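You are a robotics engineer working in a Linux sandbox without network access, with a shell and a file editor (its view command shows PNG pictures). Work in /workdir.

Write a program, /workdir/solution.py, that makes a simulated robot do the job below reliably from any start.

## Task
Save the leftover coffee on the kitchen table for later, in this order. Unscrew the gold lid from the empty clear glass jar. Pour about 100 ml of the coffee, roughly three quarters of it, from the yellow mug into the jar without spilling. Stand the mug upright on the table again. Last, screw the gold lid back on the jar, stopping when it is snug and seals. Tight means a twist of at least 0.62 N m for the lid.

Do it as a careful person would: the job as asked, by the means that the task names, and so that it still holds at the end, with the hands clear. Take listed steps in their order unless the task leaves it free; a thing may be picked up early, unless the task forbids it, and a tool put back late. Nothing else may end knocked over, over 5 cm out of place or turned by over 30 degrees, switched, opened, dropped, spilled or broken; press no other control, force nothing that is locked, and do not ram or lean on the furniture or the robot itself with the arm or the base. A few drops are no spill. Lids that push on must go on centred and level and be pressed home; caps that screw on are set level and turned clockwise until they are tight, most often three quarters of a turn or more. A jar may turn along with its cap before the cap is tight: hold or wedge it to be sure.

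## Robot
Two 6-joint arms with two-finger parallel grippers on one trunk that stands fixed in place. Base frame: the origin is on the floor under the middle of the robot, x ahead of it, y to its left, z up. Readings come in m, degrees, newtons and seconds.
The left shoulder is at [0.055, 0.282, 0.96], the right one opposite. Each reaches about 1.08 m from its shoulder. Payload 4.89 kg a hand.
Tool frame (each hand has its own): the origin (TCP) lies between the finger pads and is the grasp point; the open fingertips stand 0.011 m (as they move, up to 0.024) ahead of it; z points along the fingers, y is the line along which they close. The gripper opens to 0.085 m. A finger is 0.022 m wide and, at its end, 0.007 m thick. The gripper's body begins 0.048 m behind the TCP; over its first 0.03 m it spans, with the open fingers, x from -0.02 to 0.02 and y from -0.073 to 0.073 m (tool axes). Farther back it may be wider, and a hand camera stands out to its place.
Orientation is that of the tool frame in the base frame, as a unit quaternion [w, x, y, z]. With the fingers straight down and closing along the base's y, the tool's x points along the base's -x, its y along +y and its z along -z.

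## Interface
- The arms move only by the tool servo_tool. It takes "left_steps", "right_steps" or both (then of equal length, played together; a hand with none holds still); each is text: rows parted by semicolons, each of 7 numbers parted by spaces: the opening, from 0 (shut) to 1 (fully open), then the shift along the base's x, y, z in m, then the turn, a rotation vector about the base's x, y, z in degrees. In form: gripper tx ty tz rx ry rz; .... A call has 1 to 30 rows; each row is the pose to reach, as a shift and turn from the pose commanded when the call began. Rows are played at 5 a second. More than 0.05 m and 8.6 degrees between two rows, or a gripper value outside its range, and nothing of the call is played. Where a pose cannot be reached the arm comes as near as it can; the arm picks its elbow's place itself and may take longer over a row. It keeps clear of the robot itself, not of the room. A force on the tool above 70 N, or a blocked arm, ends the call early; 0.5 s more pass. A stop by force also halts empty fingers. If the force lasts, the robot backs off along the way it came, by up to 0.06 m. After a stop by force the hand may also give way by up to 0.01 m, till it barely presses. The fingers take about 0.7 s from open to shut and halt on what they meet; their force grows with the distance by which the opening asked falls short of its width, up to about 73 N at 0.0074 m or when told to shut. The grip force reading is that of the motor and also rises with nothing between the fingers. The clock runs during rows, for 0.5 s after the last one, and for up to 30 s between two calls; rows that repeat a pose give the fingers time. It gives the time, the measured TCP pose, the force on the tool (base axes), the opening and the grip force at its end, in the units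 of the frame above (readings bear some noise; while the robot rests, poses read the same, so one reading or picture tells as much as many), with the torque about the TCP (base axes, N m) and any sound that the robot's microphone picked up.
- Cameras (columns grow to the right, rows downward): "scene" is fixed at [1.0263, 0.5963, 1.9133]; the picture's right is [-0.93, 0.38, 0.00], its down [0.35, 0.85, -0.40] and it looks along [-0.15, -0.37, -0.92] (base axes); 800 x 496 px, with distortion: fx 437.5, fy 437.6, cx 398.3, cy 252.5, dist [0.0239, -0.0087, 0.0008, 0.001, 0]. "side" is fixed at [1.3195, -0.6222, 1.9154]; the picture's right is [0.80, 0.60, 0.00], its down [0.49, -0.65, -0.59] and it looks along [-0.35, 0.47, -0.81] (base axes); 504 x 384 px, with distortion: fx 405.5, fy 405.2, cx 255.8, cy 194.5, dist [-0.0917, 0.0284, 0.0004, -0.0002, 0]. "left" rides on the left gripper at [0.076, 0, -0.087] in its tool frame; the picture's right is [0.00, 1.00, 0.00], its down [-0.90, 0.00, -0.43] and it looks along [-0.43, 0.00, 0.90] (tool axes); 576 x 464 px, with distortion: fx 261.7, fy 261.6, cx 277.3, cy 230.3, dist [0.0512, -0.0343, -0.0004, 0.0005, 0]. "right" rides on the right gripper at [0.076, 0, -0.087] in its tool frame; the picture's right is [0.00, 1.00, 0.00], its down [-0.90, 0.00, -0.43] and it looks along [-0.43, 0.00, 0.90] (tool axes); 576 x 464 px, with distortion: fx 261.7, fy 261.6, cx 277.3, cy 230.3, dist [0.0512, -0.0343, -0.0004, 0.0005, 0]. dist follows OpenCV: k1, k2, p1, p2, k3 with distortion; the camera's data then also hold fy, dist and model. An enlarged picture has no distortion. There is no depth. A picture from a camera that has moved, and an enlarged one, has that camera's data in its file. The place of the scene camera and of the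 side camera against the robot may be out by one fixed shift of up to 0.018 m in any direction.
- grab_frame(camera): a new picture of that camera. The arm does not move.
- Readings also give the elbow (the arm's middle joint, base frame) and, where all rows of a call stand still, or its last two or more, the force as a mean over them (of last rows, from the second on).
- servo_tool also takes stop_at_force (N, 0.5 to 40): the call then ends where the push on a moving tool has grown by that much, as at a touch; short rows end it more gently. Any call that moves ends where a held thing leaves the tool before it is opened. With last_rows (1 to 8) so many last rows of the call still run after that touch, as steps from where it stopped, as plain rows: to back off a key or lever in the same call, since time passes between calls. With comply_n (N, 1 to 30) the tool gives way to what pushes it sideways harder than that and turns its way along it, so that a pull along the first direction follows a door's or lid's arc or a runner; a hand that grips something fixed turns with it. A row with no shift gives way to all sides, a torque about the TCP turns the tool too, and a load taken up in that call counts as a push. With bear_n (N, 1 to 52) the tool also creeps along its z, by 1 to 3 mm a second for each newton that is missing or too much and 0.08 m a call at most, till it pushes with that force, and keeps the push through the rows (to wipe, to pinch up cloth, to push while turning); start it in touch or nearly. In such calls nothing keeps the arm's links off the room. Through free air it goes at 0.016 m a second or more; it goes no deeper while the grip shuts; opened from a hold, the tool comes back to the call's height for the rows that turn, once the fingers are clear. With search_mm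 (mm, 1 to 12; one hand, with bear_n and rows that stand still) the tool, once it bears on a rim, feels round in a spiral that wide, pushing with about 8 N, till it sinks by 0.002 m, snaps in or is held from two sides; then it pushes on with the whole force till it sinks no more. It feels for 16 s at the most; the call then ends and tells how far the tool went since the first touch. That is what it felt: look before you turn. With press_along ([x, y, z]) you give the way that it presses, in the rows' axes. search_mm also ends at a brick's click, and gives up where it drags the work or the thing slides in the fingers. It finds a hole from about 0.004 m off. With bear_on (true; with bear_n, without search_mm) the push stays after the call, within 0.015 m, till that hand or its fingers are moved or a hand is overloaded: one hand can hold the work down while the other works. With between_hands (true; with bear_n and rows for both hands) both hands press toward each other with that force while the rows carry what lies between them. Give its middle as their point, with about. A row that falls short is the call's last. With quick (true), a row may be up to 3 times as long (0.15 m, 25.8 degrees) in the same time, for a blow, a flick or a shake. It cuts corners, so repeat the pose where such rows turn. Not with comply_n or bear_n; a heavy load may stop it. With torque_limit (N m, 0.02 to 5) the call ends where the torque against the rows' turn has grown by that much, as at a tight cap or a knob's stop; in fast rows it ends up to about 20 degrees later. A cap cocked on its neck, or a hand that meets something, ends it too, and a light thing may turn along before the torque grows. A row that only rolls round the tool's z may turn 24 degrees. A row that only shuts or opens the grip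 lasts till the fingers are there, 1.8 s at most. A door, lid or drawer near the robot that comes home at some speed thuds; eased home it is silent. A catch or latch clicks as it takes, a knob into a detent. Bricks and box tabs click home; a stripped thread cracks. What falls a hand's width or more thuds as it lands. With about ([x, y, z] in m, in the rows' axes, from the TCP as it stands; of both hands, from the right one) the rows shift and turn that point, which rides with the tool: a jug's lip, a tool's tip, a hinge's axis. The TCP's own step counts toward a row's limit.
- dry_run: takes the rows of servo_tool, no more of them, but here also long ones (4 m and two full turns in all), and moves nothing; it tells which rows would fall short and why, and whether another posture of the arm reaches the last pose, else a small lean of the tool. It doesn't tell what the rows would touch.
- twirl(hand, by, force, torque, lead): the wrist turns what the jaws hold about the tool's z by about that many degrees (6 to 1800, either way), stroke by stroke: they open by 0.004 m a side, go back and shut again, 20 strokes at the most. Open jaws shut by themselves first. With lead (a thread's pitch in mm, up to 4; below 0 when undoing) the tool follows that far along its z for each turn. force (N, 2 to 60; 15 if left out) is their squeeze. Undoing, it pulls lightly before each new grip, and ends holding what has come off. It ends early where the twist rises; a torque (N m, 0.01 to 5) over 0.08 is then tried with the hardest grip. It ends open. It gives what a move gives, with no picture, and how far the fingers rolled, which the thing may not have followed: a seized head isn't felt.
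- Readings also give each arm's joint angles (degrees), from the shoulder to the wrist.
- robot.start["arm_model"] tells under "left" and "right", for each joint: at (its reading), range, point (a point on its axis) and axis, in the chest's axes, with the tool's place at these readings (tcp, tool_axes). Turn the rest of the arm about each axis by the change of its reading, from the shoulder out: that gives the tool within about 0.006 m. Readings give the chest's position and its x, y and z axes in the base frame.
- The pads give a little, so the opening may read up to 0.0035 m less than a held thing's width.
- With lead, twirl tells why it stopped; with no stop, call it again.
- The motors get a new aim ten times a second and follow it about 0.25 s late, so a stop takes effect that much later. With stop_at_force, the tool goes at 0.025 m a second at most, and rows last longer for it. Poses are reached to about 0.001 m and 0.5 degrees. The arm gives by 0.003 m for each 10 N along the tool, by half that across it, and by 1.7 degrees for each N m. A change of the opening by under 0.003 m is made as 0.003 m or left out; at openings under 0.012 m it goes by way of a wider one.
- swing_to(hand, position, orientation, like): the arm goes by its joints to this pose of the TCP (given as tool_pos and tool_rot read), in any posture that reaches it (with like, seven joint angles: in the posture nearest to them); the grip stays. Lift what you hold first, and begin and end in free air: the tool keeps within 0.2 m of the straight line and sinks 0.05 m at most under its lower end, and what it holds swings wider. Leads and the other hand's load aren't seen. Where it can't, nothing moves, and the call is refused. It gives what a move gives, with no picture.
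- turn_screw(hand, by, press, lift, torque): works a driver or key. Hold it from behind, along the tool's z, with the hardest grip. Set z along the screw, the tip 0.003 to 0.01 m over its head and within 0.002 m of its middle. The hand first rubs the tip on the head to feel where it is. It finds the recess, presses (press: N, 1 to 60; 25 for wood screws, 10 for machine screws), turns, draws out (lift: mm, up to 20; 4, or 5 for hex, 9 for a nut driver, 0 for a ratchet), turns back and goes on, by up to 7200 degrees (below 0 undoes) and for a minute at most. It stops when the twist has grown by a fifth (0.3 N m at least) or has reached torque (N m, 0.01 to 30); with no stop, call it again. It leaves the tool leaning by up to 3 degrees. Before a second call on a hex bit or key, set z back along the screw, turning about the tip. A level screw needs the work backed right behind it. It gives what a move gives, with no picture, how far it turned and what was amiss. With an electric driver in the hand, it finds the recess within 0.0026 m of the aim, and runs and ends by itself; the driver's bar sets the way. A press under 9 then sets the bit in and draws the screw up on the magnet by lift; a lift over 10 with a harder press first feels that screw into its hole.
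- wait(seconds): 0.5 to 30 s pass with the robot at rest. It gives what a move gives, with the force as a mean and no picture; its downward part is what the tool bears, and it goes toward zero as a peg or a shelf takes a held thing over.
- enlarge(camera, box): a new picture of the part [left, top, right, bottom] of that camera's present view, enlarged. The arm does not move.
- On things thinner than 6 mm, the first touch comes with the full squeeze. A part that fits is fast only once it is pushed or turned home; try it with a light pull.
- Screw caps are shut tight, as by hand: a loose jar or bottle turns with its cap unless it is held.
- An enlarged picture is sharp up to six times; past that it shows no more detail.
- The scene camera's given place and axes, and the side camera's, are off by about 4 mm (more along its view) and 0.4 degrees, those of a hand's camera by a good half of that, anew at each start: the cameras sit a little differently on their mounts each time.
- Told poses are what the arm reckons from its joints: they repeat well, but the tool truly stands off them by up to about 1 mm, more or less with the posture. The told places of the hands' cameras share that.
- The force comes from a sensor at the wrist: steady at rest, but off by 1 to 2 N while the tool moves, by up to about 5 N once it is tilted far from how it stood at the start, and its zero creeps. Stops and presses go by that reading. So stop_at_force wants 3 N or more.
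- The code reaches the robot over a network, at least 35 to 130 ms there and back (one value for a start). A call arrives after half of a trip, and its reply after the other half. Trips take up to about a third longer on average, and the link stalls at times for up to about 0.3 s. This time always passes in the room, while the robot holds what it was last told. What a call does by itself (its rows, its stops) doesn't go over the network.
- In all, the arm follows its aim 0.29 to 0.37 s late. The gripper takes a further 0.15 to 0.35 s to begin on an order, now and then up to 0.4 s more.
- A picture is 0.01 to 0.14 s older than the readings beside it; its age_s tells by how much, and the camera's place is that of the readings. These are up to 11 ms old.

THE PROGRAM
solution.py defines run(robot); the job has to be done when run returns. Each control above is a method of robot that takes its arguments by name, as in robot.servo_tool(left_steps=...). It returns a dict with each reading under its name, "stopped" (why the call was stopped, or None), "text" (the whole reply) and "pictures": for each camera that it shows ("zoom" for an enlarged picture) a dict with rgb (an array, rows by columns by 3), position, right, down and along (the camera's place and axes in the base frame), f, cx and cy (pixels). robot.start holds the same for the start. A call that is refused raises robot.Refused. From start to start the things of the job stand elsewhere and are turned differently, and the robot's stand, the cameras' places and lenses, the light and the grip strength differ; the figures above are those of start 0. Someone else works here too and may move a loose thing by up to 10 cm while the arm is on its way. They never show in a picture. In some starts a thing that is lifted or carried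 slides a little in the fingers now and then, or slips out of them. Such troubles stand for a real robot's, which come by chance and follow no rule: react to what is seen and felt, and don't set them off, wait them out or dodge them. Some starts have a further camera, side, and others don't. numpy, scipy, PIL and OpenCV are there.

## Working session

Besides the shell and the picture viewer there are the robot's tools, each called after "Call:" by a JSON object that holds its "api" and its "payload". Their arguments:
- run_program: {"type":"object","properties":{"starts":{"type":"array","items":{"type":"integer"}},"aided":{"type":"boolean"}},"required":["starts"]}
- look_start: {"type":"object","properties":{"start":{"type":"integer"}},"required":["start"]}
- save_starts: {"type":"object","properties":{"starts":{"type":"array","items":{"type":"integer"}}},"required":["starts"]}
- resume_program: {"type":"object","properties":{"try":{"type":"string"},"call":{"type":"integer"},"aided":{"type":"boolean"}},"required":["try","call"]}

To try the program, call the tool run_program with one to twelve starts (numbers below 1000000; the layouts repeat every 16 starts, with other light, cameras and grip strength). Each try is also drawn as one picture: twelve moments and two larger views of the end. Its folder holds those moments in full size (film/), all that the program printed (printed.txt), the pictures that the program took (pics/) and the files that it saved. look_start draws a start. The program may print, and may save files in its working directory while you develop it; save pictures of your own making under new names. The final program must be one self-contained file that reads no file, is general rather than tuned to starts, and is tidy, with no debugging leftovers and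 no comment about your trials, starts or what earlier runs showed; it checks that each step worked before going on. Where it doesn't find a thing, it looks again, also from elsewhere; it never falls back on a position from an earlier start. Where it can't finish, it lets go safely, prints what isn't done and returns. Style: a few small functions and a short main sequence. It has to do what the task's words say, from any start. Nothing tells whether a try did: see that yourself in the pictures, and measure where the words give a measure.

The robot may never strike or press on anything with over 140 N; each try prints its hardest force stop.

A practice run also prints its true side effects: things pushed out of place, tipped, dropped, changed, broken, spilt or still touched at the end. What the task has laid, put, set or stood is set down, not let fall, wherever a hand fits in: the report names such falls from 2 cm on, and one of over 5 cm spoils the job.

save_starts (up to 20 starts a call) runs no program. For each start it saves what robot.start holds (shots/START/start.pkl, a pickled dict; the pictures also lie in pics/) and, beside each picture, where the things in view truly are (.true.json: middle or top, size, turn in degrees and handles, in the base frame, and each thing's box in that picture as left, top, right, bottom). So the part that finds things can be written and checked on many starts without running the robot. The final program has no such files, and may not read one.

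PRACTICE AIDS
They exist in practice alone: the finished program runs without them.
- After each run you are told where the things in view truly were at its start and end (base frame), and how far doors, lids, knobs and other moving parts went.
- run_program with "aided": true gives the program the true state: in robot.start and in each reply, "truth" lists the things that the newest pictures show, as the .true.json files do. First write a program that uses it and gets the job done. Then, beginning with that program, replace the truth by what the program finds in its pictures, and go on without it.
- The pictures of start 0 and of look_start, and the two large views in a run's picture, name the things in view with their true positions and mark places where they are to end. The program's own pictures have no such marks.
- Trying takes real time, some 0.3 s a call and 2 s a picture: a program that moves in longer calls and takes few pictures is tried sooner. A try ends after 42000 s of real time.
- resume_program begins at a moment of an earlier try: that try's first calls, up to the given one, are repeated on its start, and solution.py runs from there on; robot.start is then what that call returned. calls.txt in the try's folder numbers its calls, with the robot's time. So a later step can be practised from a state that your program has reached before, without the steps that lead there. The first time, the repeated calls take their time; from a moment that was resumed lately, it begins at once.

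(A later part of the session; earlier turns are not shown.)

```bash
cd /workdir && cat -n main.py | sed -n 1,420p
```

```text
     1	"""Unscrew a jar, pour 100 ml of coffee into it from a mug, and screw it shut again.
     2	
     3	The right hand works the lid while the left hand steadies the jar. The left hand
     4	pours while the right hand holds the jar clear of the tablecloth. Things are found
     5	with the hands' cameras. Lengths are in metres and angles in degrees.
     6	"""
     7	import numpy as np
     8	from scipy import ndimage, optimize
     9	from scipy.spatial.transform import Rotation
    10	
    11	POUR_ML, TIGHT_NM = 100, 0.8
    12	
    13	UP = np.array([0.0, 0.0, 1.0])
    14	TABLE = 0.751                               # height of the table top with its cloth
    15	JAR_HEIGHT, JAR_WIDTH, JAR_MOUTH, JAR_BORE = 0.099, 0.073, 0.028, 0.0353
    16	RING_HEIGHT, CAPPED_HEIGHT = 0.078, 0.102   # the gold ring on the jar's neck; the lid's top
    17	LID_HEIGHT, LID_WIDTH = 0.015, 0.0625
    18	MUG_HEIGHT, MUG_WIDTH, MUG_BORE, MUG_DEPTH = 0.096, 0.073, 0.0325, 0.094
    19	
    20	CAMERA = np.array([0.076, 0.0, -0.087])     # a hand's camera in its tool frame
    21	JAR_PITCH, MUG_PITCH, POUR_HEADING = 8, 55, -100
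    22	JAR_LIFT = 0.018
    23	LID_REACH = np.array([0.06, -0.42, 0.0]), 0.875     # middle and radius of where the
    24	POUR_REACH = np.array([0.09, 0.59, 0.0]), 0.89      # hands can turn the lid and pour
    25	
    26	
    27	class Failed(Exception):
    28	    """A step did not work."""
    29	
    30	
    31	# ---------------------------------------------------------------- geometry
    32	
    33	def level(heading):
    34	    """Level unit vector(s) toward a heading."""
    35	    a = np.radians(heading)
    36	    return np.stack([np.cos(a), np.sin(a), 0 * a], axis=-1)
    37	
    38	
    39	def heading_of(vector):
    40	    return float(np.degrees(np.arctan2(vector[1], vector[0])))
    41	
    42	
    43	def aim(heading, pitch):
    44	    """Tool orientation with the fingers toward a heading and pitched down."""
    45	    return Rotation.from_euler("ZYZ", [heading, 90 + pitch, 180], degrees=True)
    46	
    47	
    48	def at_height(point, height):
    49	    """The place over a point at a height above the table."""
    50	    return np.array([point[0], point[1], TABLE + height])
    51	
    52	
    53	def apart(a, b):
    54	    """Level distance(s) between points."""
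    55	    return np.linalg.norm((a - b)[..., :2], axis=-1)
    56	
    57	
    58	def within(reach, points):
    59	    """How far points lie inside a hand's reach."""
    60	    return reach[1] - apart(points, reach[0])
    61	
    62	
    63	def grid(span, step):
    64	    """All shifts within +-span along x, y and z."""
    65	    axes = [step * np.arange(-round(s / step), round(s / step) + 1) for s in span]
    66	    return np.stack(np.meshgrid(*axes, indexing="ij"), axis=-1)
    67	
    68	
    69	# ------------------------------------------------------------------ vision
    70	
    71	def sample(pic, image, points):
    72	    """Values of an image where the camera sees these points."""
    73	    rays = points - pic["position"]
    74	    x, y = (rays @ pic[axis] / (rays @ pic["along"]) for axis in ("right", "down"))
    75	    k1, k2, p1, p2, k3 = pic.get("dist", np.zeros(5))
    76	    r2 = np.minimum(x * x + y * y, 2.5)
    77	    gain = 1 + r2 * (k1 + r2 * (k2 + r2 * k3))
    78	    u = pic["cx"] + pic["f"] * (x * gain + 2 * p1 * x * y + p2 * (r2 + 2 * x * x))
    79	    v = pic["cy"] + pic.get("fy", pic["f"]) * (y * gain + 2 * p2 * x * y + p1 * (r2 + 2 * y * y))
    80	    return ndimage.map_coordinates(image, [v, u], order=1, mode="nearest")
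    81	
    82	
    83	def darkness(pic):
    84	    return -np.sqrt(pic["rgb"].max(axis=2) / 255 + 0.05)
    85	
    86	
    87	def goldness(pic):
    88	    green, blue = pic["rgb"][..., 1].astype(float), pic["rgb"][..., 2]
    89	    return (green - blue) / (green + blue + 20)
    90	
    91	
    92	def fit_outline(pic, image, points, inward, span, contrast):
    93	    """Shift an outline within +-span until the image rises inward all along it.
    94	
    95	    Returns the shift and a score of up to 1.
    96	    """
    97	    def score(shifts, gap):
    98	        places = points + shifts[..., None, :]
    99	        rise = sample(pic, image, places + gap * inward) - sample(pic, image, places - gap * inward)
   100	        return np.tanh(rise / contrast).mean(axis=-1)
   101	
   102	    pixel = np.linalg.norm(points.mean(axis=0) - pic["position"]) / pic["f"]
   103	    step, free = max(2 * pixel, max(span) / 80), np.array(span) > 0
   104	    shifts = grid(span, step).reshape(-1, 3)
   105	    best = shifts[score(shifts, step).argmax()]
   106	    for gap in (2 * pixel, pixel):
   107	        options = {"initial_simplex": np.vstack([best, best + step * np.eye(3)]), "xatol": 3e-5}
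   108	        best = free * optimize.minimize(lambda s: -score(free * s, gap), best,
   109	                                        method="Nelder-Mead", options=options).x
   110	    return best, float(score(best, 2 * pixel))
   111	
   112	
   113	# The round things: feature, its contrast, least score, and the radii of their
   114	# edges (negative where the feature lies outside the edge).
   115	CIRCLES = {
   116	    "lid": (goldness, 0.15, 0.5, [0.0307]),
   117	    "ring": (goldness, 0.1, 0.5, [0.0315, -0.0285]),      # gold ring on the jar's neck
   118	    "coffee": (darkness, 0.25, 0.3, [MUG_BORE]),
   119	    "rim": (darkness, 0.1, 0.2, [0.0344, -0.0362]),      # the mug's white rim
   120	}
   121	
   122	
   123	def find_circle(pic, kind, near, span):
   124	    """Middle of a level round thing within +-span of a point, or None."""
   125	    feature, contrast, least, radii = CIRCLES[kind]
   126	    out = level(np.arange(0, 360, 7.5))
   127	    points = near + np.vstack([abs(r) * out for r in radii])
   128	    inward = np.vstack([-np.sign(r) * out for r in radii])
   129	    if kind == "lid":       # toward the camera its lower edge is the outline
   130	        points[:, 2] -= 0.003 + 0.014 * (out @ (pic["position"] - near) > 0.01)
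   131	    shift, score = fit_outline(pic, feature(pic), points, inward, span, contrast)
   132	    return near + shift if score > least else None
   133	
   134	
   135	def find_handle(pic, mug):
   136	    """Heading of the mug's handle: a bright bar with dark sides."""
   137	    headings = np.arange(0, 360, 2)
   138	    out, dark = level(headings)[:, None], darkness(pic)
   139	    bar = at_height(mug, 0.08) + np.linspace(0.042, 0.058, 9)[:, None] * out
   140	    middle = sample(pic, dark, bar)
   141	    sides = sum(np.max([sample(pic, dark, bar + side * width * np.cross(UP, out))
   142	                        for width in (0.003, 0.004, 0.005)], axis=0) for side in (-1, 1))
   143	    return headings[(np.median(sides - 2 * middle, axis=1) - 2 * middle.std(axis=1)).argmax()]
   144	
   145	
   146	def find_fingers(pic, pos, rot):
   147	    """How far the open pads seem shifted in the tool frame, and the fit's score."""
   148	    edges = [([x, 0.0426, 0.0115], [0, 1, 0]) for x in np.linspace(-0.008, 0.008, 8)]
   149	    edges += [([-0.011, 0.0426, z], [0, 1, 0]) for z in np.linspace(-0.018, 0.006, 8)]
   150	    edges += [([0.011, y, 0.0115], [0, 0, -1.2]) for y in np.linspace(0.0436, 0.0476, 5)]
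   151	    edges = np.vstack([edges, np.array(edges) * [1, -1, 1]])
   152	    shift, score = fit_outline(pic, darkness(pic), pos + rot.apply(edges[:, 0]),
   153	                               rot.apply(edges[:, 1]), [0.009] * 3, 0.3)
   154	    return rot.inv().apply(shift), score
   155	
   156	
   157	def jar_ml(pic, jar):
   158	    """What the jar holds, from the height of the dark column in a side view."""
   159	    toward = heading_of(pic["position"] - jar) + np.arange(-55, 56, 5)
   160	    near, far, dark = JAR_BORE * level(toward), -JAR_BORE * level(toward), darkness(pic)
   161	    foot = at_height(jar, 0.003)
   162	    shift, foot_score = fit_outline(pic, dark, foot + near, UP, [0.008, 0.008, 0], 0.2)
   163	    surface = foot + shift + 0.022 * UP + np.vstack([near, far])
   164	    rise, score = fit_outline(pic, dark, surface, -UP, [0, 0, 0.016], 0.2)
   165	    if min(foot_score, 2 * score) < 0.5:
   166	        raise Failed("no coffee is to be seen in the jar")
   167	    return 1e6 * np.pi * JAR_BORE ** 2 * (0.022 + rise[2])
   168	
   169	
   170	class Table:
   171	    """Where the things stand, and how much bare table there is around each spot."""
   172	
   173	    STEP = 0.003
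   174	
   175	    def __init__(self, views, jar, mug, handle):
   176	        self.jar, self.mug, self.handle, self.lid = jar, mug, handle, None
   177	        self.spots = at_height((jar + mug) / 2, 0) + grid([0.3, 0.3, 0], self.STEP)[:, :, 0]
   178	        first, second = (np.log([ndimage.gaussian_filter(sample(pic, colour + 20.0, self.spots), 1)
   179	                                 for colour in np.moveaxis(pic["rgb"], 2, 0)]) for pic in views)
   180	        change, red = first - second, first[0] - first[1]
   181	        raised = abs(change - np.median(change, axis=(1, 2), keepdims=True)).max(axis=0) > 0.12
   182	        for pic in views:       # the jar is no obstacle to itself
   183	            for lean in (0, 0.15, 0.3):
   184	                raised &= apart(self.spots, jar + lean * (jar - pic["position"])) > 0.055
   185	        floor = red - np.percentile(red, 30) > 0.42
   186	        taken = ndimage.binary_opening(raised | floor, np.ones((2, 2)))
   187	        self.room = self.STEP * ndimage.distance_transform_edt(np.pad(~taken, 1))[1:-1, 1:-1]
   188	
   189	    def mug_gap(self, points):
   190	        """Level distance(s) to the mug's body or handle."""
   191	        return np.minimum(apart(points, self.mug) - MUG_WIDTH / 2,
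   192	                          apart(points, self.mug + 0.056 * level(self.handle)) - 0.012)
   193	
   194	    def best_spot(self, near, *margins):
   195	        """The spot nearest to a point at which all margins hold."""
   196	        margin = np.min(margins, axis=0)
   197	        cost = apart(self.spots, near) - 20 * np.minimum(margin, 0)
   198	        best = np.unravel_index(cost.argmin(), cost.shape)
   199	        if margin[best] < -0.015:
   200	            raise Failed("there is no free spot on the table")
   201	        return self.spots[best]
   202	
   203	
   204	# -------------------------------------------------------------------- arms
   205	
   206	class Arm:
   207	    """One arm, moved by absolute poses. Both arms share the newest readings."""
   208	
   209	    def __init__(self, robot, side, readings):
   210	        self.robot, self.side, self.readings = robot, side, readings
   211	        self.sign = 1 if side == "left" else -1
   212	        self.width, self.home = 1.0, None
   213	        self.view = aim(-55 * self.sign, 64.5)      # turns the camera straight down
   214	        self.camera_error, self.camera_score = np.zeros(3), 0.5
   215	
   216	    def read(self, name):
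   217	        return np.array(self.readings[f"{self.side}_{name}"])
   218	
   219	    @property
   220	    def pos(self):
   221	        return self.read("tool_pos")
   222	
   223	    @property
   224	    def rot(self):
   225	        return Rotation.from_quat(np.roll(self.read("tool_rot"), -1))
   226	
   227	    def call(self, control, **arguments):
   228	        reply = getattr(self.robot, control)(**arguments)
   229	        self.readings.update(reply)
   230	        return reply
   231	
   232	    def play(self, poses, **options):
   233	        """Pass through poses, five a second. False if the motion was stopped."""
   234	        pos, rot = self.pos, self.rot
   235	        for first in range(0, len(poses), 30):
   236	            part = poses[first:first + 30]
   237	            rows = ([self.width, *(p - pos), *(r * rot.inv()).as_rotvec(degrees=True)] for p, r in part)
   238	            steps = ";".join(" ".join(f"{value:.5f}" for value in row) for row in rows)
   239	            pos, rot = part[-1]
   240	            stopped = self.call("servo_tool", **{self.side + "_steps": steps}, **options)["stopped"]
   241	            if stopped or np.linalg.norm(self.pos - pos) > 0.015:
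   242	                return False
   243	        return True
   244	
   245	    def reach(self, pos=None, rot=None, step=0.03, turn=8, **options):
   246	        """Go straight toward a pose. False if the motion was stopped."""
   247	        shift = np.zeros(3) if pos is None else pos - self.pos
   248	        spin = np.zeros(3) if rot is None else (rot * self.rot.inv()).as_rotvec(degrees=True)
   249	        rows = int(max(np.linalg.norm(shift) / step, np.linalg.norm(spin) / turn)) + 1
   250	        return self.play([(self.pos + part * shift, Rotation.from_rotvec(part * spin, degrees=True) * self.rot)
   251	                          for part in np.arange(1, rows + 1) / rows], **options)
   252	
   253	    def move(self, pos=None, rot=None, **options):
   254	        """Go straight to a pose through free air."""
   255	        if not self.reach(pos, rot, **options):
   256	            raise Failed(f"the {self.side} arm did not get there ({self.readings['stopped'] or 'out of reach'})")
   257	
   258	    def stand_by(self, sideways):
   259	        """Swing clear of the things, into the posture for grasping from the side or from above."""
   260	        rot = aim(-12 * self.sign, JAR_PITCH) if sideways else self.view
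   261	        joints = [14, 43, 0, 112, 60, -84, 0] if sideways else [14, 30, 0, 90, 140, 65, 140]
   262	        for aside in (0.26, 0.33, 0.4):
   263	            place = np.array([0.58, aside * self.sign, 1.08])
   264	            try:
   265	                self.call("swing_to", hand=self.side, position=place.tolist(),
   266	                          orientation=np.roll(rot.as_quat(), 1).tolist(), like=joints)
   267	                return
   268	            except self.robot.Refused:
   269	                self.reach(place)
   270	        raise Failed(f"the {self.side} arm cannot change its posture")
   271	
   272	    def grip(self, width):
   273	        self.width = width
   274	        self.play([(self.pos, self.rot)] * 2)
   275	
   276	    def holds(self, width):
   277	        return self.width == 0 and abs(self.read("opening") - width) < 0.004
   278	
   279	    def grasp(self, pos, rot, width):
   280	        """Feel forward to a pose and shut the hand. True if it then holds a thing that wide."""
   281	        if self.reach(pos, rot, step=0.005, stop_at_force=8):
   282	            self.grip(0)
   283	            self.home = self.pos, self.rot
   284	        return self.holds(width)
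   285	
   286	    def set_down(self, pos, rot):
   287	        """Lower the held thing until it rests on something, at about this pose."""
   288	        self.move(np.append(pos[:2], max(self.pos[2], pos[2] + 0.01)), rot, step=0.02, turn=5)
   289	        if self.pos[2] > pos[2] + 0.025:
   290	            self.move(pos + 0.02 * UP, rot, step=0.015)
   291	        if self.reach(pos - 0.012 * UP, rot, step=0.003, stop_at_force=4):
   292	            raise Failed(f"the {self.side} hand found nothing to set its load on")
   293	        self.home = self.pos, self.rot
   294	
   295	    def let_go(self):
   296	        """Open the hand and draw it back along its fingers."""
   297	        self.grip(1)
   298	        self.home = None
   299	        self.move(self.pos - 0.16 * self.rot.apply(UP) + 0.02 * UP)
   300	
   301	    def look(self):
   302	        """A picture of the hand's camera."""
   303	        pic = dict(self.call("grab_frame", camera=self.side)["pictures"][self.side])
   304	        pic.update({key: np.array(pic[key]) for key in ("position", "right", "down", "along")})
   305	        if self.width == 1 and pic["along"][2] < -0.98:     # the open fingers tell the camera's true place
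   306	            error, score = find_fingers(pic, self.pos, self.rot)
   307	            if score > self.camera_score:
   308	                self.camera_error, self.camera_score = error, score
   309	        pic["position"] = pic["position"] - self.rot.apply(self.camera_error)
   310	        return pic
   311	
   312	    def look_from(self, place, rot=None):
   313	        """A picture from a place, or from as near as the arm gets."""
   314	        rot = self.view if rot is None else rot
   315	        self.reach(place - rot.apply(CAMERA), rot, step=0.04 if self.width else 0.02, turn=8 if self.width else 5)
   316	        return self.look()
   317	
   318	
   319	def search(arm, kind, near, rot=None):
   320	    """Find a round thing from straight above, looking around its last place if need be."""
   321	    for offset in ([0, 0, 0.23], [0, 0, 0.38], [0.1, 0, 0.38], [0, -0.15, 0.38], [0, 0.15, 0.38], [-0.1, 0, 0.38]):
   322	        found, view = near, near + offset
   323	        for _ in range(4):
   324	            pic = arm.look_from(at_height(view, max(view[2] - TABLE, 0.32)), rot)
   325	            found = find_circle(pic, kind, found, [0.8 * (pic["position"][2] - near[2])] * 2 + [0])
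   326	            if found is None:
   327	                break
   328	            if apart(found, view) < 0.02 and view[2] - near[2] < 0.3:
   329	                return found, pic
   330	            view = found + 0.23 * UP
   331	    raise Failed(f"the {kind} is not to be seen")
   332	
   333	
   334	def survey(left, right):
   335	    """Find the jar and the mug, and map the bare table around them."""
   336	    left.stand_by(sideways=True)
   337	    middle = at_height([0.8, 0.0], 0.04)
   338	    pic = right.look_from(at_height(middle, 0.47))
   339	    guess = find_circle(pic, "coffee", middle, [0.3, 0.3, 0])
   340	    mug, close = search(right, "coffee", middle if guess is None else guess)
   341	    guess = find_circle(pic, "lid", at_height(middle, CAPPED_HEIGHT), [0.3, 0.3, 0])
   342	    jar, _ = search(right, "lid", at_height(middle, CAPPED_HEIGHT) if guess is None else guess)
   343	    above = at_height((jar + mug) / 2, 0.47)
   344	    views = [right.look_from(above + shift) for shift in ([-0.01, -0.03, 0], [-0.05, -0.11, 0])]
   345	    return Table(views, jar, mug, find_handle(close, mug))
   346	
   347	
   348	# --------------------------------------------------------------------- jar
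   349	
   350	def jar_heading(hand, table):
   351	    """A hand's heading to the jar, turned as far as it takes to miss the mug."""
   352	    outline = np.array([[0.02, 0.05], [0, 0.052], [-0.02, 0.058], [-0.04, 0.072], [-0.06, 0.077],
   353	                        [-0.09, 0.077], [-0.12, 0.077], [-0.16, 0.077], [-0.1, 0], [-0.2, 0]])
   354	
   355	    def cost(heading):
   356	        points = [table.jar + ahead * level(heading) + side * aside * level(heading + 90)
   357	                  for ahead, aside in outline for side in (-1, 1)]
   358	        return abs(heading - best) + 1e4 * max(0, 0.012 - table.mug_gap(np.array(points)).min())
   359	
   360	    best = heading_of(table.jar - [0.3, 0.11 + 0.09 * hand.sign, 0])
   361	    return min(best + np.arange(-48, 43, 3), key=cost) if hand.side == "left" else best
   362	
   363	
   364	def hold_jar(hand, eye, table, kind, view=None):
   365	    """Take the jar by its side with one hand, under the other hand's camera."""
   366	    for _ in range(4):
   367	        table.jar, _ = search(eye, kind, at_height(table.jar, CAPPED_HEIGHT if kind == "lid" else RING_HEIGHT), view)
   368	        heading = jar_heading(hand, table)
   369	        ahead, rot = level(heading), aim(heading, JAR_PITCH)
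   370	        grasp = at_height(table.jar, 0.059) - 0.003 * ahead
   371	        hand.move(grasp - 0.17 * ahead + 0.14 * UP, rot)
   372	        hand.move(grasp - 0.065 * ahead + 0.015 * UP, rot)
   373	        if find_circle(eye.look(), kind, table.jar, [0.002, 0.002, 0]) is not None:
   374	            if hand.grasp(grasp, rot, JAR_WIDTH):
   375	                draw_jar_near(hand, table)
   376	                return heading
   377	        leave_jar(hand)
   378	    raise Failed("the jar could not be grasped")
   379	
   380	
   381	def draw_jar_near(hand, table):
   382	    """Stand the held jar where both hands can work on it and the mug is out of the way."""
   383	    def margins(points):
   384	        lid = [] if table.lid is None else [apart(points, table.lid) - 0.12]
   385	        return [within(LID_REACH, points), within(POUR_REACH, points), table.mug_gap(points) - 0.065, *lid]
   386	
   387	    if min(margins(table.jar)) > -0.005:
   388	        return
   389	    spot = table.best_spot(table.jar, table.room - 0.048, *margins(table.spots))
   390	    shift = (spot - table.jar) * [1, 1, 0]
   391	    blocked = table.mug_gap(table.jar + np.outer(np.linspace(0.1, 1, 10), shift)).min() < 0.05
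   392	    pos, rot = hand.home
   393	    hand.move(pos + (0.115 if blocked else 0.01) * UP, step=0.015)
   394	    hand.set_down(pos + shift, rot)
   395	    table.jar = table.jar + shift
   396	
   397	
   398	def leave_jar(hand):
   399	    hand.let_go()
   400	    hand.move(at_height(hand.pos, 0.25))
   401	
   402	
   403	# --------------------------------------------------------------------- lid
   404	
   405	def take_lid(right, lid, heading):
   406	    """Find the lid near a place and grip it from above. Returns where it is."""
   407	    for _ in range(4):
   408	        lid, _ = search(right, "lid", lid)
   409	        rot = aim(heading(lid), 90)
   410	        right.move(lid + 0.06 * UP, rot)
   411	        seen = find_circle(right.look(), "lid", lid, [0.008, 0.008, 0])
   412	        if seen is not None and apart(seen, lid) < 0.005 and right.grasp(lid + 0.008 * UP, rot, LID_WIDTH):
   413	            return lid
   414	        right.let_go()
   415	    raise Failed("the lid could not be grasped")
   416	
   417	
   418	def lid_heading(table, lid):
   419	    """The right hand's heading over the lid, with its camera away from the nearest tall thing."""
   420	    away = lid - min(table.mug, table.jar, key=lambda thing: apart(thing, lid))
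```

```bash
cd /workdir && cat -n main.py | sed -n '421,900p'; cat dev.py; cat lg.sh; cat mk.sh
```

```text
   421	    return float(np.clip(heading_of(away) % 360, 120, 225))
   422	
   423	
   424	def turn_lid(right, degrees, rise=0.0, rate=10, **options):
   425	    """Roll the right hand about the vertical. False if the motion was stopped."""
   426	    rot = Rotation.from_euler("z", degrees, degrees=True) * right.rot
   427	    return right.reach(right.pos + rise * UP, rot, turn=rate, **options)
   428	
   429	
   430	def regrip_lid(right, pos, heading):
   431	    """Open a little, roll back to a heading and grip the lid again."""
   432	    right.grip(0.86)
   433	    right.move(pos, aim(heading, 90), turn=20)
   434	    right.grip(0)
   435	    right.home = right.pos, right.rot
   436	    if not right.holds(LID_WIDTH):
   437	        raise Failed("the lid is no longer between the fingers")
   438	
   439	
   440	def unscrew(right, table, heading):
   441	    """Undo the lid in quarter turns until a light pull lifts it off."""
   442	    table.jar = take_lid(right, at_height(table.jar, CAPPED_HEIGHT), lambda lid: heading + 135)
   443	    for stroke in range(10):
   444	        turn_lid(right, 90, rise=0.001)
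   445	        if stroke >= 2 and right.reach(right.pos + 0.012 * UP, step=0.002, stop_at_force=6):
   446	            return
   447	        regrip_lid(right, at_height(table.jar, CAPPED_HEIGHT + 0.009 + 0.0008 * stroke), heading + 135)
   448	    raise Failed("the lid does not come off")
   449	
   450	
   451	def lay_lid(right, table):
   452	    """Set the lid down on a free spot."""
   453	    right.move(at_height(right.pos, CAPPED_HEIGHT + 0.04))
   454	    table.lid = table.best_spot(table.jar + [0, -0.18, 0], table.room - 0.06, within(LID_REACH, table.spots),
   455	                                table.mug_gap(table.spots) - 0.08, table.jar[1] - 0.15 - table.spots[..., 1])
   456	    right.set_down(at_height(table.lid, LID_HEIGHT + 0.008), aim(lid_heading(table, table.lid), 90))
   457	    right.let_go()
   458	
   459	
   460	def seat_lid(right, table, heading):
   461	    """Fetch the lid and set it level on the jar's neck."""
   462	    table.jar, _ = search(right, "ring", at_height(table.jar, RING_HEIGHT))
   463	    table.lid = take_lid(right, at_height(table.lid, LID_HEIGHT), lambda lid: lid_heading(table, lid))
   464	    right.move(at_height(right.pos, CAPPED_HEIGHT + 0.04))
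   465	    right.set_down(at_height(table.jar, CAPPED_HEIGHT + 0.014), aim(heading + 225, 90))
   466	
   467	
   468	def tighten(right, heading):
   469	    """Turn the lid clockwise until it resists, then on in small steps until it is tight."""
   470	    for _ in range(8):
   471	        if not turn_lid(right, -90, rate=6, bear_n=5, torque_limit=0.6):
   472	            break
   473	        regrip_lid(right, right.pos, heading + 225)
   474	    right.call("wait", seconds=1)
   475	    for _ in range(8):
   476	        if abs(right.read("torque")[2]) > TIGHT_NM:
   477	            return
   478	        turn_lid(right, -3, rate=1)
   479	    raise Failed("the lid is not tight")
   480	
   481	
   482	# --------------------------------------------------------------------- mug
   483	
   484	def see_mug(pic, rim):
   485	    """Middles of the mug's rim and of the coffee's surface, seen from above."""
   486	    rim = find_circle(pic, "rim", rim, [0.015] * 3)
   487	    coffee = None if rim is None else find_circle(pic, "coffee", rim - 0.06 * UP, [0.015, 0.015, 0.036])
   488	    if coffee is None:
   489	        raise Failed("the mug is not upright under the camera")
   490	    return rim, coffee
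   491	
   492	
   493	def mug_ml(depth, tilt=0):
   494	    """What the mug holds with the coffee that far under its lip, at a tilt."""
   495	    x = (np.arange(200) + 0.5) / 100 * MUG_BORE - MUG_BORE
   496	    deep = np.maximum(MUG_DEPTH - depth - (MUG_BORE - x) * np.tan(np.radians(tilt)), 0)
   497	    return 1e6 * np.sum(2 * np.sqrt(MUG_BORE ** 2 - x ** 2) * deep) * MUG_BORE / 100
   498	
   499	
   500	def brim_tilt(ml):
   501	    """The tilt at which that much coffee stands at the mug's lip."""
   502	    return min(np.arange(20, 88, 0.1), key=lambda tilt: abs(mug_ml(0, tilt) - ml))
   503	
   504	
   505	class HeldMug:
   506	    """How the mug sits in the left hand and how full it is, seen while it is near upright."""
   507	
   508	    def __init__(self, left):
   509	        ahead = left.rot.apply(UP)
   510	        self.heading = heading_of(ahead)
   511	        rim, coffee = see_mug(left.look(), left.pos + 0.024 * UP)
   512	        axis = rim - coffee
   513	        self.ml = mug_ml(np.linalg.norm(axis))
   514	        self.pitch = np.degrees(np.arcsin(-ahead[2]) - np.arctan2(axis @ level(self.heading), axis[2]))
   515	        self.rim = left.rot.inv().apply(rim - left.pos)
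   516	        self.lip = self.rim + aim(0, self.pitch).inv().apply([0.035, 0, 0])
   517	
   518	    def standing(self, place, height):
   519	        """Tool pose for the upright mug with its foot at a height over a place."""
   520	        rot = aim(self.heading, self.pitch)
   521	        return at_height(place, height + MUG_HEIGHT) - rot.apply(self.rim), rot
   522	
   523	    def tilted(self, tilt):
   524	        return aim(POUR_HEADING, self.pitch + tilt)
   525	
   526	    def pouring(self, jar, tilt, gap=0.012, short=0.008):
   527	        """Tool pose for the mug tilted over the lifted jar, with a gap between its wall and the mouth."""
   528	        rot, t = self.tilted(tilt), np.radians(tilt)
   529	        height = JAR_LIFT + JAR_HEIGHT + (gap + (JAR_MOUTH - short) * np.cos(t)) / np.sin(t)
   530	        return at_height(jar, height) - short * level(POUR_HEADING) - rot.apply(self.lip), rot
   531	
   532	
   533	def take_mug(left, table):
   534	    """Grasp the mug from above and behind, with its handle under the palm, and lift it."""
   535	    for _ in range(4):
   536	        table.mug, pic = search(left, "coffee", at_height(table.mug, 0.04))
   537	        table.handle = find_handle(pic, table.mug)
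   538	        heading = -50 + np.clip((table.handle - 130 + 180) % 360 - 180, -90, 90) * 0.7
   539	        grasp, rot = at_height(table.mug, MUG_HEIGHT - 0.024), aim(heading, MUG_PITCH)
   540	        left.move(grasp + 0.06 * UP - 0.02 * level(heading), rot)
   541	        seen = find_circle(left.look(), "coffee", table.mug, [0.01] * 3)
   542	        if seen is not None and apart(seen, grasp) < 0.004 and left.grasp(grasp, rot, MUG_WIDTH):
   543	            if left.reach(grasp + 0.13 * UP, rot, step=0.012):
   544	                return HeldMug(left)
   545	        left.let_go()
   546	    raise Failed("the mug could not be grasped")
   547	
   548	
   549	def tip_out(left, jar, mug, ml):
   550	    """Pour that much in one brisk tilt, since a thin stream would cling to the mug's wall."""
   551	    first, last = brim_tilt(mug.ml), brim_tilt(mug.ml - ml - 12)    # 12 ml are still running at the end
   552	    away = left.pos, left.rot
   553	    left.move(*mug.pouring(jar, first - 9), step=0.01, turn=2)
   554	    tilts = [*np.arange(first - 2, last, 7), *[last] * 7, *np.arange(last - 8, first - 17, -8)]
   555	    if not left.play([mug.pouring(jar, tilt) for tilt in tilts]):
   556	        raise Failed("the pour was stopped")
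   557	    left.move(*away, step=0.015, turn=4)
   558	
   559	
   560	# ------------------------------------------------------------------- steps
   561	
   562	def open_jar(left, right, table):
   563	    heading = hold_jar(left, right, table, "lid")
   564	    unscrew(right, table, heading)
   565	    lay_lid(right, table)
   566	    right.stand_by(sideways=True)
   567	    leave_jar(left)
   568	
   569	
   570	def pour(left, right, table):
   571	    left.stand_by(sideways=False)
   572	    mug, poured = take_mug(left, table), 0
   573	    for _ in range(3):
   574	        hold_jar(right, left, table, "ring", mug.tilted(min(brim_tilt(mug.ml) - 15, 42)))
   575	        right.move(right.pos + JAR_LIFT * UP, step=0.006)
   576	        ring = find_circle(left.look(), "ring", table.jar + JAR_LIFT * UP, [0.1, 0.1, 0])
   577	        if ring is None:
   578	            raise Failed("the jar's mouth is not to be seen")
   579	        tip_out(left, ring, mug, POUR_ML - poured)
   580	        right.set_down(*right.home)
   581	        right.let_go()
   582	        before, poured = poured, jar_ml(right.look(), ring)
   583	        right.move(at_height(right.pos, 0.25))
   584	        print(f"The jar holds {poured:.0f} ml of coffee.")
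   585	        mug.ml -= poured - before
   586	        if poured > 0.87 * POUR_ML:
   587	            right.stand_by(sideways=False)
   588	            left.move(*mug.standing(table.mug, 0.13), step=0.02, turn=5)
   589	            return
   590	    raise Failed("too little coffee was poured")
   591	
   592	
   593	def stand_mug(left, right, table):
   594	    left.set_down(*HeldMug(left).standing(table.mug, 0))
   595	    left.let_go()
   596	    table.mug, _ = see_mug(left.look_from(at_height(table.mug, 0.32)), at_height(table.mug, MUG_HEIGHT))
   597	    left.stand_by(sideways=True)
   598	
   599	
   600	def close_jar(left, right, table):
   601	    heading = hold_jar(left, right, table, "ring")
   602	    seat_lid(right, table, heading)
   603	    tighten(right, heading)
   604	    right.let_go()
   605	    right.move(np.array([0.58, -0.26, 1.08]))
   606	    leave_jar(left)
   607	
   608	
   609	def give_up(left, right):
   610	    """Set down whatever the hands hold and draw them back."""
   611	    for arm in (right, left):
   612	        for step in (lambda: arm.home and arm.set_down(*arm.home), arm.let_go):
   613	            try:
   614	                step()
   615	            except (Failed, arm.robot.Refused) as problem:
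   616	                print(f"While letting go: {problem}")
   617	
   618	
   619	def run(robot):
   620	    readings = dict(robot.start)
   621	    left, right = Arm(robot, "left", readings), Arm(robot, "right", readings)
   622	    steps = [open_jar, pour, stand_mug, close_jar]
   623	    try:
   624	        table = survey(left, right)
   625	        while steps:
   626	            steps[0](left, right, table)
   627	            steps.pop(0)
   628	    except (Failed, robot.Refused) as problem:
   629	        print(f"Not done: {', '.join(step.__name__.replace('_', ' ') for step in steps)}; {problem}.")
   630	        give_up(left, right)


# ======== development logging ========
np.set_printoptions(precision=4, suppress=True, linewidth=200)
LOG = open("log.txt", "w")
def log(*a): print(*a, file=LOG, flush=True)
N = [0]
_call = Arm.call
def _logged(s, control, **k):
    try: r = _call(s, control, **k)
    except Exception as e:
        log("REFUSED", control, s.side, e); raise
    T = {t["name"]: t for t in r.get("truth") or []}
    tr = [f"{n[-3:]}{T[n]['centre']} {T[n]['yaw']:.0f}/{T[n]['tilt']}".replace(", ", ",") for n in ("empty jar", "lid", "mug") if n in T]
    if control in ("grab_frame", "enlarge"):
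        N[0] += 1; log(f"  pic {s.side[0]} #{N[0]}"); return r
    extra = [l[:230] for l in r["text"].split("\n") if not l.startswith(("t:", "left_", "right_", "chest")) and "joints allow" not in l]
    o = {a: b for a, b in k.items() if not a.endswith("steps") and a not in ("hand", "position", "orientation", "like")}
    log(f"[{control[:5]} {s.side[0]} t={r.get('t')}] p={s.pos} f={s.read('ft_force')} mz={s.read('torque')[2]} o={s.read('opening')}", o or "", extra or "", *tr)
    return r
Arm.call = _logged
_fit = fit_outline
LAST = [0]
def fit_outline(*a):
    r = _fit(*a); LAST[0] = r[1]; return r
def _wrap(name, show=None):
    f = globals()[name]
    def g(*a, **k):
        if not show: log("==", name)
        r = f(*a, **k)
        if show: log("    ", name, *show(a, r))
        return r
    globals()[name] = g
_wrap("find_circle", lambda a, r: (a[1], r, round(LAST[0], 2)))
_wrap("jar_ml", lambda a, r: (round(r, 1), round(LAST[0], 2)))
_wrap("find_handle", lambda a, r: (r,))
_wrap("find_fingers", lambda a, r: (np.round(r[0] * 1000, 1), round(r[1], 2)))
for _n in "survey hold_jar unscrew lay_lid take_mug tip_out seat_lid tighten give_up".split(): _wrap(_n)
_init = HeldMug.__init__
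def _held(s, *a):
    _init(s, *a); log(f"     HELD ml={s.ml:.1f} pitch={s.pitch:.1f} rim={s.rim}")
HeldMug.__init__ = _held
#!/bin/bash
sed -e 's/\[servo /[/' -e 's/  */ /g' -e 's/stopped in row \([0-9]*\) ([a-z ]*): /R\1 /' -e 's/the force on the tool changed.*got"\]/touch/' -e "s/'stop_at_force'/saf/" /workdir/runs/$1/log.txt | cut -c1-${W:-190}
#!/bin/bash
cat main.py dev.py e0.py $1 > solution.py; echo "$2" >> solution.py
```

```bash
cd /workdir && ls runs | tail -8; W=230 ./lg.sh 022_start34 | sed -n '/== tighten/,$p'; echo; W=230 ./lg.sh 022_start33 | sed -n '/== seat_lid/,$p'
```

```text
018_start1
019_start1
020_start1
021_start1
022_start33
022_start34
022_start35
022_start42
== tighten
[r t=237.0] p=[0.7974 0.0618 0.8578] f=[-1. 0.4 4.4] mz=0.09 o=0.0617 {'bear_n': 5, 'torque_limit': 0.6} jar[0.798,0.06,0.8] 176/0 lid[0.798,0.061,0.847] 93/0 mug[0.87,-0.061,0.8] 133/0
[r t=239.0] p=[0.7974 0.0618 0.8577] f=[-0.5 0.1 -0.2] mz=0.01 o=0.0735 jar[0.798,0.061,0.8] 176/0 lid[0.798,0.061,0.847] 93/0 mug[0.87,-0.061,0.8] 133/0
[r t=240.7] p=[0.7972 0.0618 0.8558] f=[ 0. -0.3 -0.3] mz=0.03 o=0.0735 jar[0.798,0.061,0.8] 176/0 lid[0.798,0.061,0.847] 93/0 mug[0.87,-0.061,0.8] 133/0
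[r t=243.1] p=[0.7973 0.0615 0.8561] f=[ 0.5 -0.7 -0.4] mz=0.05 o=0.0629 jar[0.798,0.061,0.8] 176/0 lid[0.798,0.061,0.847] 93/0 mug[0.87,-0.061,0.8] 133/0
[r t=247.0] p=[0.7974 0.0615 0.855 ] f=[ 0. -0.1 4.5] mz=0.08 o=0.0629 {'bear_n': 5, 'torque_limit': 0.6} jar[0.798,0.06,0.8] 176/0 lid[0.798,0.061,0.846] 4/0 mug[0.87,-0.061,0.8] 133/0
[r t=248.9] p=[0.7973 0.0616 0.855 ] f=[ 0.4 -0.2 0.1] mz=0.01 o=0.0732 jar[0.798,0.061,0.8] 176/0 lid[0.798,0.061,0.846] 4/0 mug[0.87,-0.061,0.8] 133/0
[r t=250.6] p=[0.7975 0.0611 0.8532] f=[-0.3 -0.2 0. ] mz=0.03 o=0.0732 jar[0.798,0.061,0.8] 176/0 lid[0.798,0.061,0.846] 4/0 mug[0.87,-0.061,0.8] 133/0
[r t=252.9] p=[0.7974 0.0613 0.8534] f=[-0.6 -0.1 2.5] mz=0.0 o=0.0617 jar[0.797,0.061,0.8] 176/0 lid[0.798,0.061,0.846] 3/0 mug[0.87,-0.061,0.8] 133/0
[r t=256.4] p=[0.7975 0.0612 0.8525] f=[-0.3 0. 0.5] mz=-0.42 o=0.0617 {'bear_n': 5, 'torque_limit': 0.6} ['R14 the torque grew by the amount asked; the commanded pose is now the measured one'] jar[0.798,0.06,0.8] 176/0 lid[0.798,
[wait r t=258.0] p=[0.7974 0.0613 0.8523] f=[ 1.2 -0.1 0.8] mz=-0.47 o=0.0617 {'seconds': 1} jar[0.797,0.06,0.8] 176/0 lid[0.798,0.061,0.845] -73/0 mug[0.87,-0.061,0.8] 133/0
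[r t=259.5] p=[0.7973 0.0612 0.8524] f=[-1.3 -1.2 2.2] mz=0.31 o=0.0617 jar[0.797,0.06,0.8] 175/0 lid[0.798,0.06,0.845] -74/0 mug[0.87,-0.061,0.8] 133/0
[r t=260.8] p=[0.7973 0.0612 0.8522] f=[-1.2 -0.8 2.9] mz=0.82 o=0.0617 jar[0.797,0.06,0.8] 174/0 lid[0.798,0.06,0.845] -77/0 mug[0.87,-0.061,0.8] 133/0
[r t=262.5] p=[0.7973 0.0612 0.8526] f=[-0.7 -0.4 0.4] mz=0.02 o=0.0853 jar[0.798,0.06,0.8] 175/0 lid[0.798,0.061,0.845] -75/0 mug[0.87,-0.061,0.8] 133/0
[r t=264.4] p=[0.7956 0.0607 1.0018] f=[ 0.3 0.1 -0.9] mz=0.01 o=0.0853 ['right hand out of reach, approached as far as the arm can: row 6 (row 6: joint 3 at its end (1 is at the shoulder); short by 0.031 m and 0.0 degrees)'] jar[
== give_up
[r t=265.5] p=[0.7955 0.0606 1.0016] f=[ 0.4 -0.3 -0.6] mz=0.02 o=0.0853 jar[0.797,0.06,0.8] 175/0 lid[0.798,0.06,0.845] -75/0 mug[0.87,-0.061,0.8] 133/0
[r t=266.4] p=[0.7938 0.06 1.0109] f=[-0.4 -0.7 0.1] mz=0.01 o=0.0853 ['right hand out of reach, approached as far as the arm can: row 1 (row 1: joint 3 at its end (1 is at the shoulder); short by 0.021 m and 0.0 degrees)'] jar[0.
[l t=267.4] p=[0.793 0.0617 0.819 ] f=[-3.5 1.6 -8.1] mz=-0.05 o=0.0719 jar[0.797,0.061,0.81] 177/0 lid[0.797,0.061,0.855] -74/0 mug[0.87,-0.061,0.8] 133/0
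[l t=268.6] p=[0.7933 0.0613 0.8165] f=[-2.8 2.3 -4.6] mz=-0.14 o=0.0719 {saf: 4} ["R3 touch jar[0.795,0.061,0.8] -177/0 lid[0.795,0.061,0.845] -68/0 mug[0.87,-0.061,0.8] 133/0
[l t=270.4] p=[0.7933 0.0613 0.8164] f=[-2.6 1.9 -5.3] mz=-0.12 o=0.0853 jar[0.795,0.061,0.8] -177/0 lid[0.795,0.061,0.846] -68/0 mug[0.87,-0.061,0.8] 133/0
[l t=272.3] p=[0.6408 0.1034 0.8587] f=[-2.3 1.9 -4.9] mz=-0.15 o=0.0853 jar[0.795,0.061,0.8] -177/0 lid[0.795,0.061,0.846] -68/0 mug[0.87,-0.061,0.8] 133/0

== seat_lid
[r t=189.2] p=[0.7142 0.0425 0.96 ] f=[-0.1 0.1 -0.3] mz=-0.01 o=0.0848 jar[0.733,0.068,0.8] -177/2 lid[0.73,-0.109,0.759] -173/0 mug[0.818,-0.011,0.8] 135/0
 pic r #21
 find_fingers [-9.7 4.8 8.2] 0.33
 find_circle ring [0.7324 0.0668 0.829 ] 0.8
[r t=191.6] p=[ 0.7139 -0.1352 0.96 ] f=[ 0.6 0.9 -0.4] mz=0.0 o=0.0848 jar[0.733,0.068,0.8] -177/2 lid[0.73,-0.109,0.759] -173/0 mug[0.818,-0.011,0.8] 135/0
 pic r #22
 find_fingers [ 1.3 -0.4 -3.4] 0.7
 find_circle lid [ 0.7284 -0.109 0.766 ] 0.99
[r t=196.9] p=[ 0.7277 -0.1088 0.8252] f=[ 0. 0.8 -0.1] mz=0.02 o=0.0848 jar[0.733,0.068,0.8] -177/2 lid[0.73,-0.109,0.759] -173/0 mug[0.818,-0.011,0.8] 135/0
 pic r #23
 find_circle lid [ 0.729 -0.1093 0.766 ] 0.9
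[r t=199.9] p=[ 0.7286 -0.1091 0.7746] f=[ 0.5 -0.1 0.4] mz=0.02 o=0.0848 {saf: 8} jar[0.733,0.068,0.8] -177/2 lid[0.73,-0.109,0.759] -173/0 mug[0.818,-0.011,0.8] 135/0
[r t=202.3] p=[ 0.7289 -0.1093 0.7746] f=[ 1.4 -1.7 2.4] mz=0.02 o=0.0629 jar[0.733,0.068,0.8] -177/2 lid[0.73,-0.109,0.758] -173/0 mug[0.818,-0.011,0.8] 135/0
[r t=203.8] p=[ 0.7284 -0.1089 0.8929] f=[ 0.2 -0.1 -0.4] mz=0.0 o=0.0629 jar[0.733,0.068,0.8] -177/2 lid[0.729,-0.109,0.877] -173/0 mug[0.818,-0.011,0.8] 135/0
[r t=206.3] p=[0.7328 0.0665 0.8925] f=[ 0.4 -0.2 -0.6] mz=0.01 o=0.0629 jar[0.733,0.068,0.8] -177/2 lid[0.733,0.067,0.876] 175/0 mug[0.818,-0.011,0.8] 135/0
[r t=207.2] p=[0.7327 0.0676 0.8874] f=[ 0.7 -0.3 -0.9] mz=0.03 o=0.0629 jar[0.733,0.068,0.8] -177/2 lid[0.733,0.068,0.871] 175/0 mug[0.818,-0.011,0.8] 135/0
[r t=209.9] p=[0.732 0.0671 0.8643] f=[-0.6 0.5 0. ] mz=0.01 o=0.0629 {saf: 4} ["R10 touch jar[0.733,0.067,0.8] -177/0 lid[0.733,0.067,0.848] 175/0 mug[0.818,-0.011,0.8] 135/0
== tighten
[r t=213.6] p=[0.7327 0.0676 0.8634] f=[-0.4 3.1 5.9] mz=0.07 o=0.0629 {'bear_n': 5, 'torque_limit': 0.6} jar[0.733,0.067,0.8] -177/0 lid[0.733,0.067,0.847] 85/0 mug[0.818,-0.011,0.8] 135/0
[r t=215.9] p=[0.7327 0.0678 0.8637] f=[-0.5 0.1 0. ] mz=0.01 o=0.0733 jar[0.733,0.067,0.8] -177/0 lid[0.733,0.067,0.847] 85/0 mug[0.818,-0.011,0.8] 135/0
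[r t=217.7] p=[0.7328 0.066 0.8604] f=[ 0.2 0. -0.7] mz=0.01 o=0.0733 jar[0.733,0.067,0.8] -177/0 lid[0.733,0.067,0.847] 85/0 mug[0.818,-0.011,0.8] 135/0
[r t=219.4] p=[0.7325 0.0668 0.8609] f=[ 0. 3.3 -0.1] mz=0.02 o=0.0624 jar[0.733,0.067,0.8] -177/0 lid[0.733,0.067,0.847] 85/0 mug[0.818,-0.011,0.8] 135/0
[r t=223.1] p=[0.7326 0.0673 0.8597] f=[-0.6 2.2 4.7] mz=0.07 o=0.0624 {'bear_n': 5, 'torque_limit': 0.6} jar[0.733,0.067,0.8] -177/0 lid[0.733,0.067,0.846] -4/0 mug[0.818,-0.011,0.8] 135/0
[r t=225.5] p=[0.7326 0.0675 0.86 ] f=[-0.3 -0.5 -0.6] mz=0.01 o=0.0733 jar[0.733,0.068,0.8] -177/0 lid[0.733,0.067,0.846] -4/0 mug[0.818,-0.011,0.8] 135/0
[r t=227.2] p=[0.7326 0.0656 0.857 ] f=[ 0.5 -0.1 0.1] mz=0.01 o=0.0733 jar[0.733,0.068,0.8] -177/0 lid[0.733,0.067,0.846] -4/0 mug[0.818,-0.011,0.8] 135/0
[r t=229.5] p=[0.7323 0.0667 0.8574] f=[0.6 2.7 2. ] mz=0.01 o=0.0624 jar[0.733,0.067,0.8] -177/0 lid[0.733,0.067,0.846] -4/0 mug[0.818,-0.011,0.8] 135/0
[r t=233.1] p=[0.7328 0.0675 0.8567] f=[0. 0.8 0.4] mz=-0.82 o=0.0624 {'bear_n': 5, 'torque_limit': 0.6} ['R15 the torque grew by the amount asked; the commanded pose is now the measured one'] jar[0.733,0.067,0.8] -177/0 lid[0.733
[wait r t=234.7] p=[0.7327 0.0676 0.8567] f=[ 0.6 0.3 -0.1] mz=-0.85 o=0.0624 {'seconds': 1} jar[0.733,0.067,0.8] -177/0 lid[0.733,0.067,0.845] -83/0 mug[0.818,-0.011,0.8] 135/0
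[r t=236.4] p=[0.7327 0.0676 0.8567] f=[0.1 0.5 0. ] mz=0.01 o=0.0853 jar[0.733,0.067,0.8] -178/0 lid[0.733,0.066,0.845] -85/0 mug[0.818,-0.011,0.8] 135/0
[r t=238.3] p=[0.7316 0.0667 1.0366] f=[ 0. -0.3 -0.7] mz=-0.01 o=0.0853 jar[0.733,0.067,0.8] -178/0 lid[0.733,0.066,0.845] -85/0 mug[0.818,-0.011,0.8] 135/0
[r t=241.6] p=[ 0.5809 -0.26 1.0799] f=[ 0.7 0.2 -0.8] mz=0.0 o=0.0853 jar[0.733,0.066,0.8] -178/0 lid[0.733,0.066,0.845] -85/0 mug[0.818,-0.011,0.8] 135/0
[l t=243.1] p=[0.7299 0.0677 0.8106] f=[ 0.5 -2.4 2.1] mz=0.31 o=0.0853 jar[0.734,0.066,0.8] -178/2 lid[0.735,0.065,0.845] -84/2 mug[0.818,-0.011,0.8] 135/0
[l t=245.1] p=[0.5789 0.1175 0.8535] f=[ 0.9 -1.8 2.3] mz=0.21 o=0.0853 jar[0.734,0.066,0.8] -178/2 lid[0.735,0.065,0.845] -84/2 mug[0.818,-0.011,0.8] 135/0
[l t=246.8] p=[0.5789 0.1177 1.0001] f=[ 0.8 -1.8 1.6] mz=0.21 o=0.0853 jar[0.734,0.066,0.8] -178/2 lid[0.735,0.065,0.845] -84/2 mug[0.818,-0.011,0.8] 135/0
```

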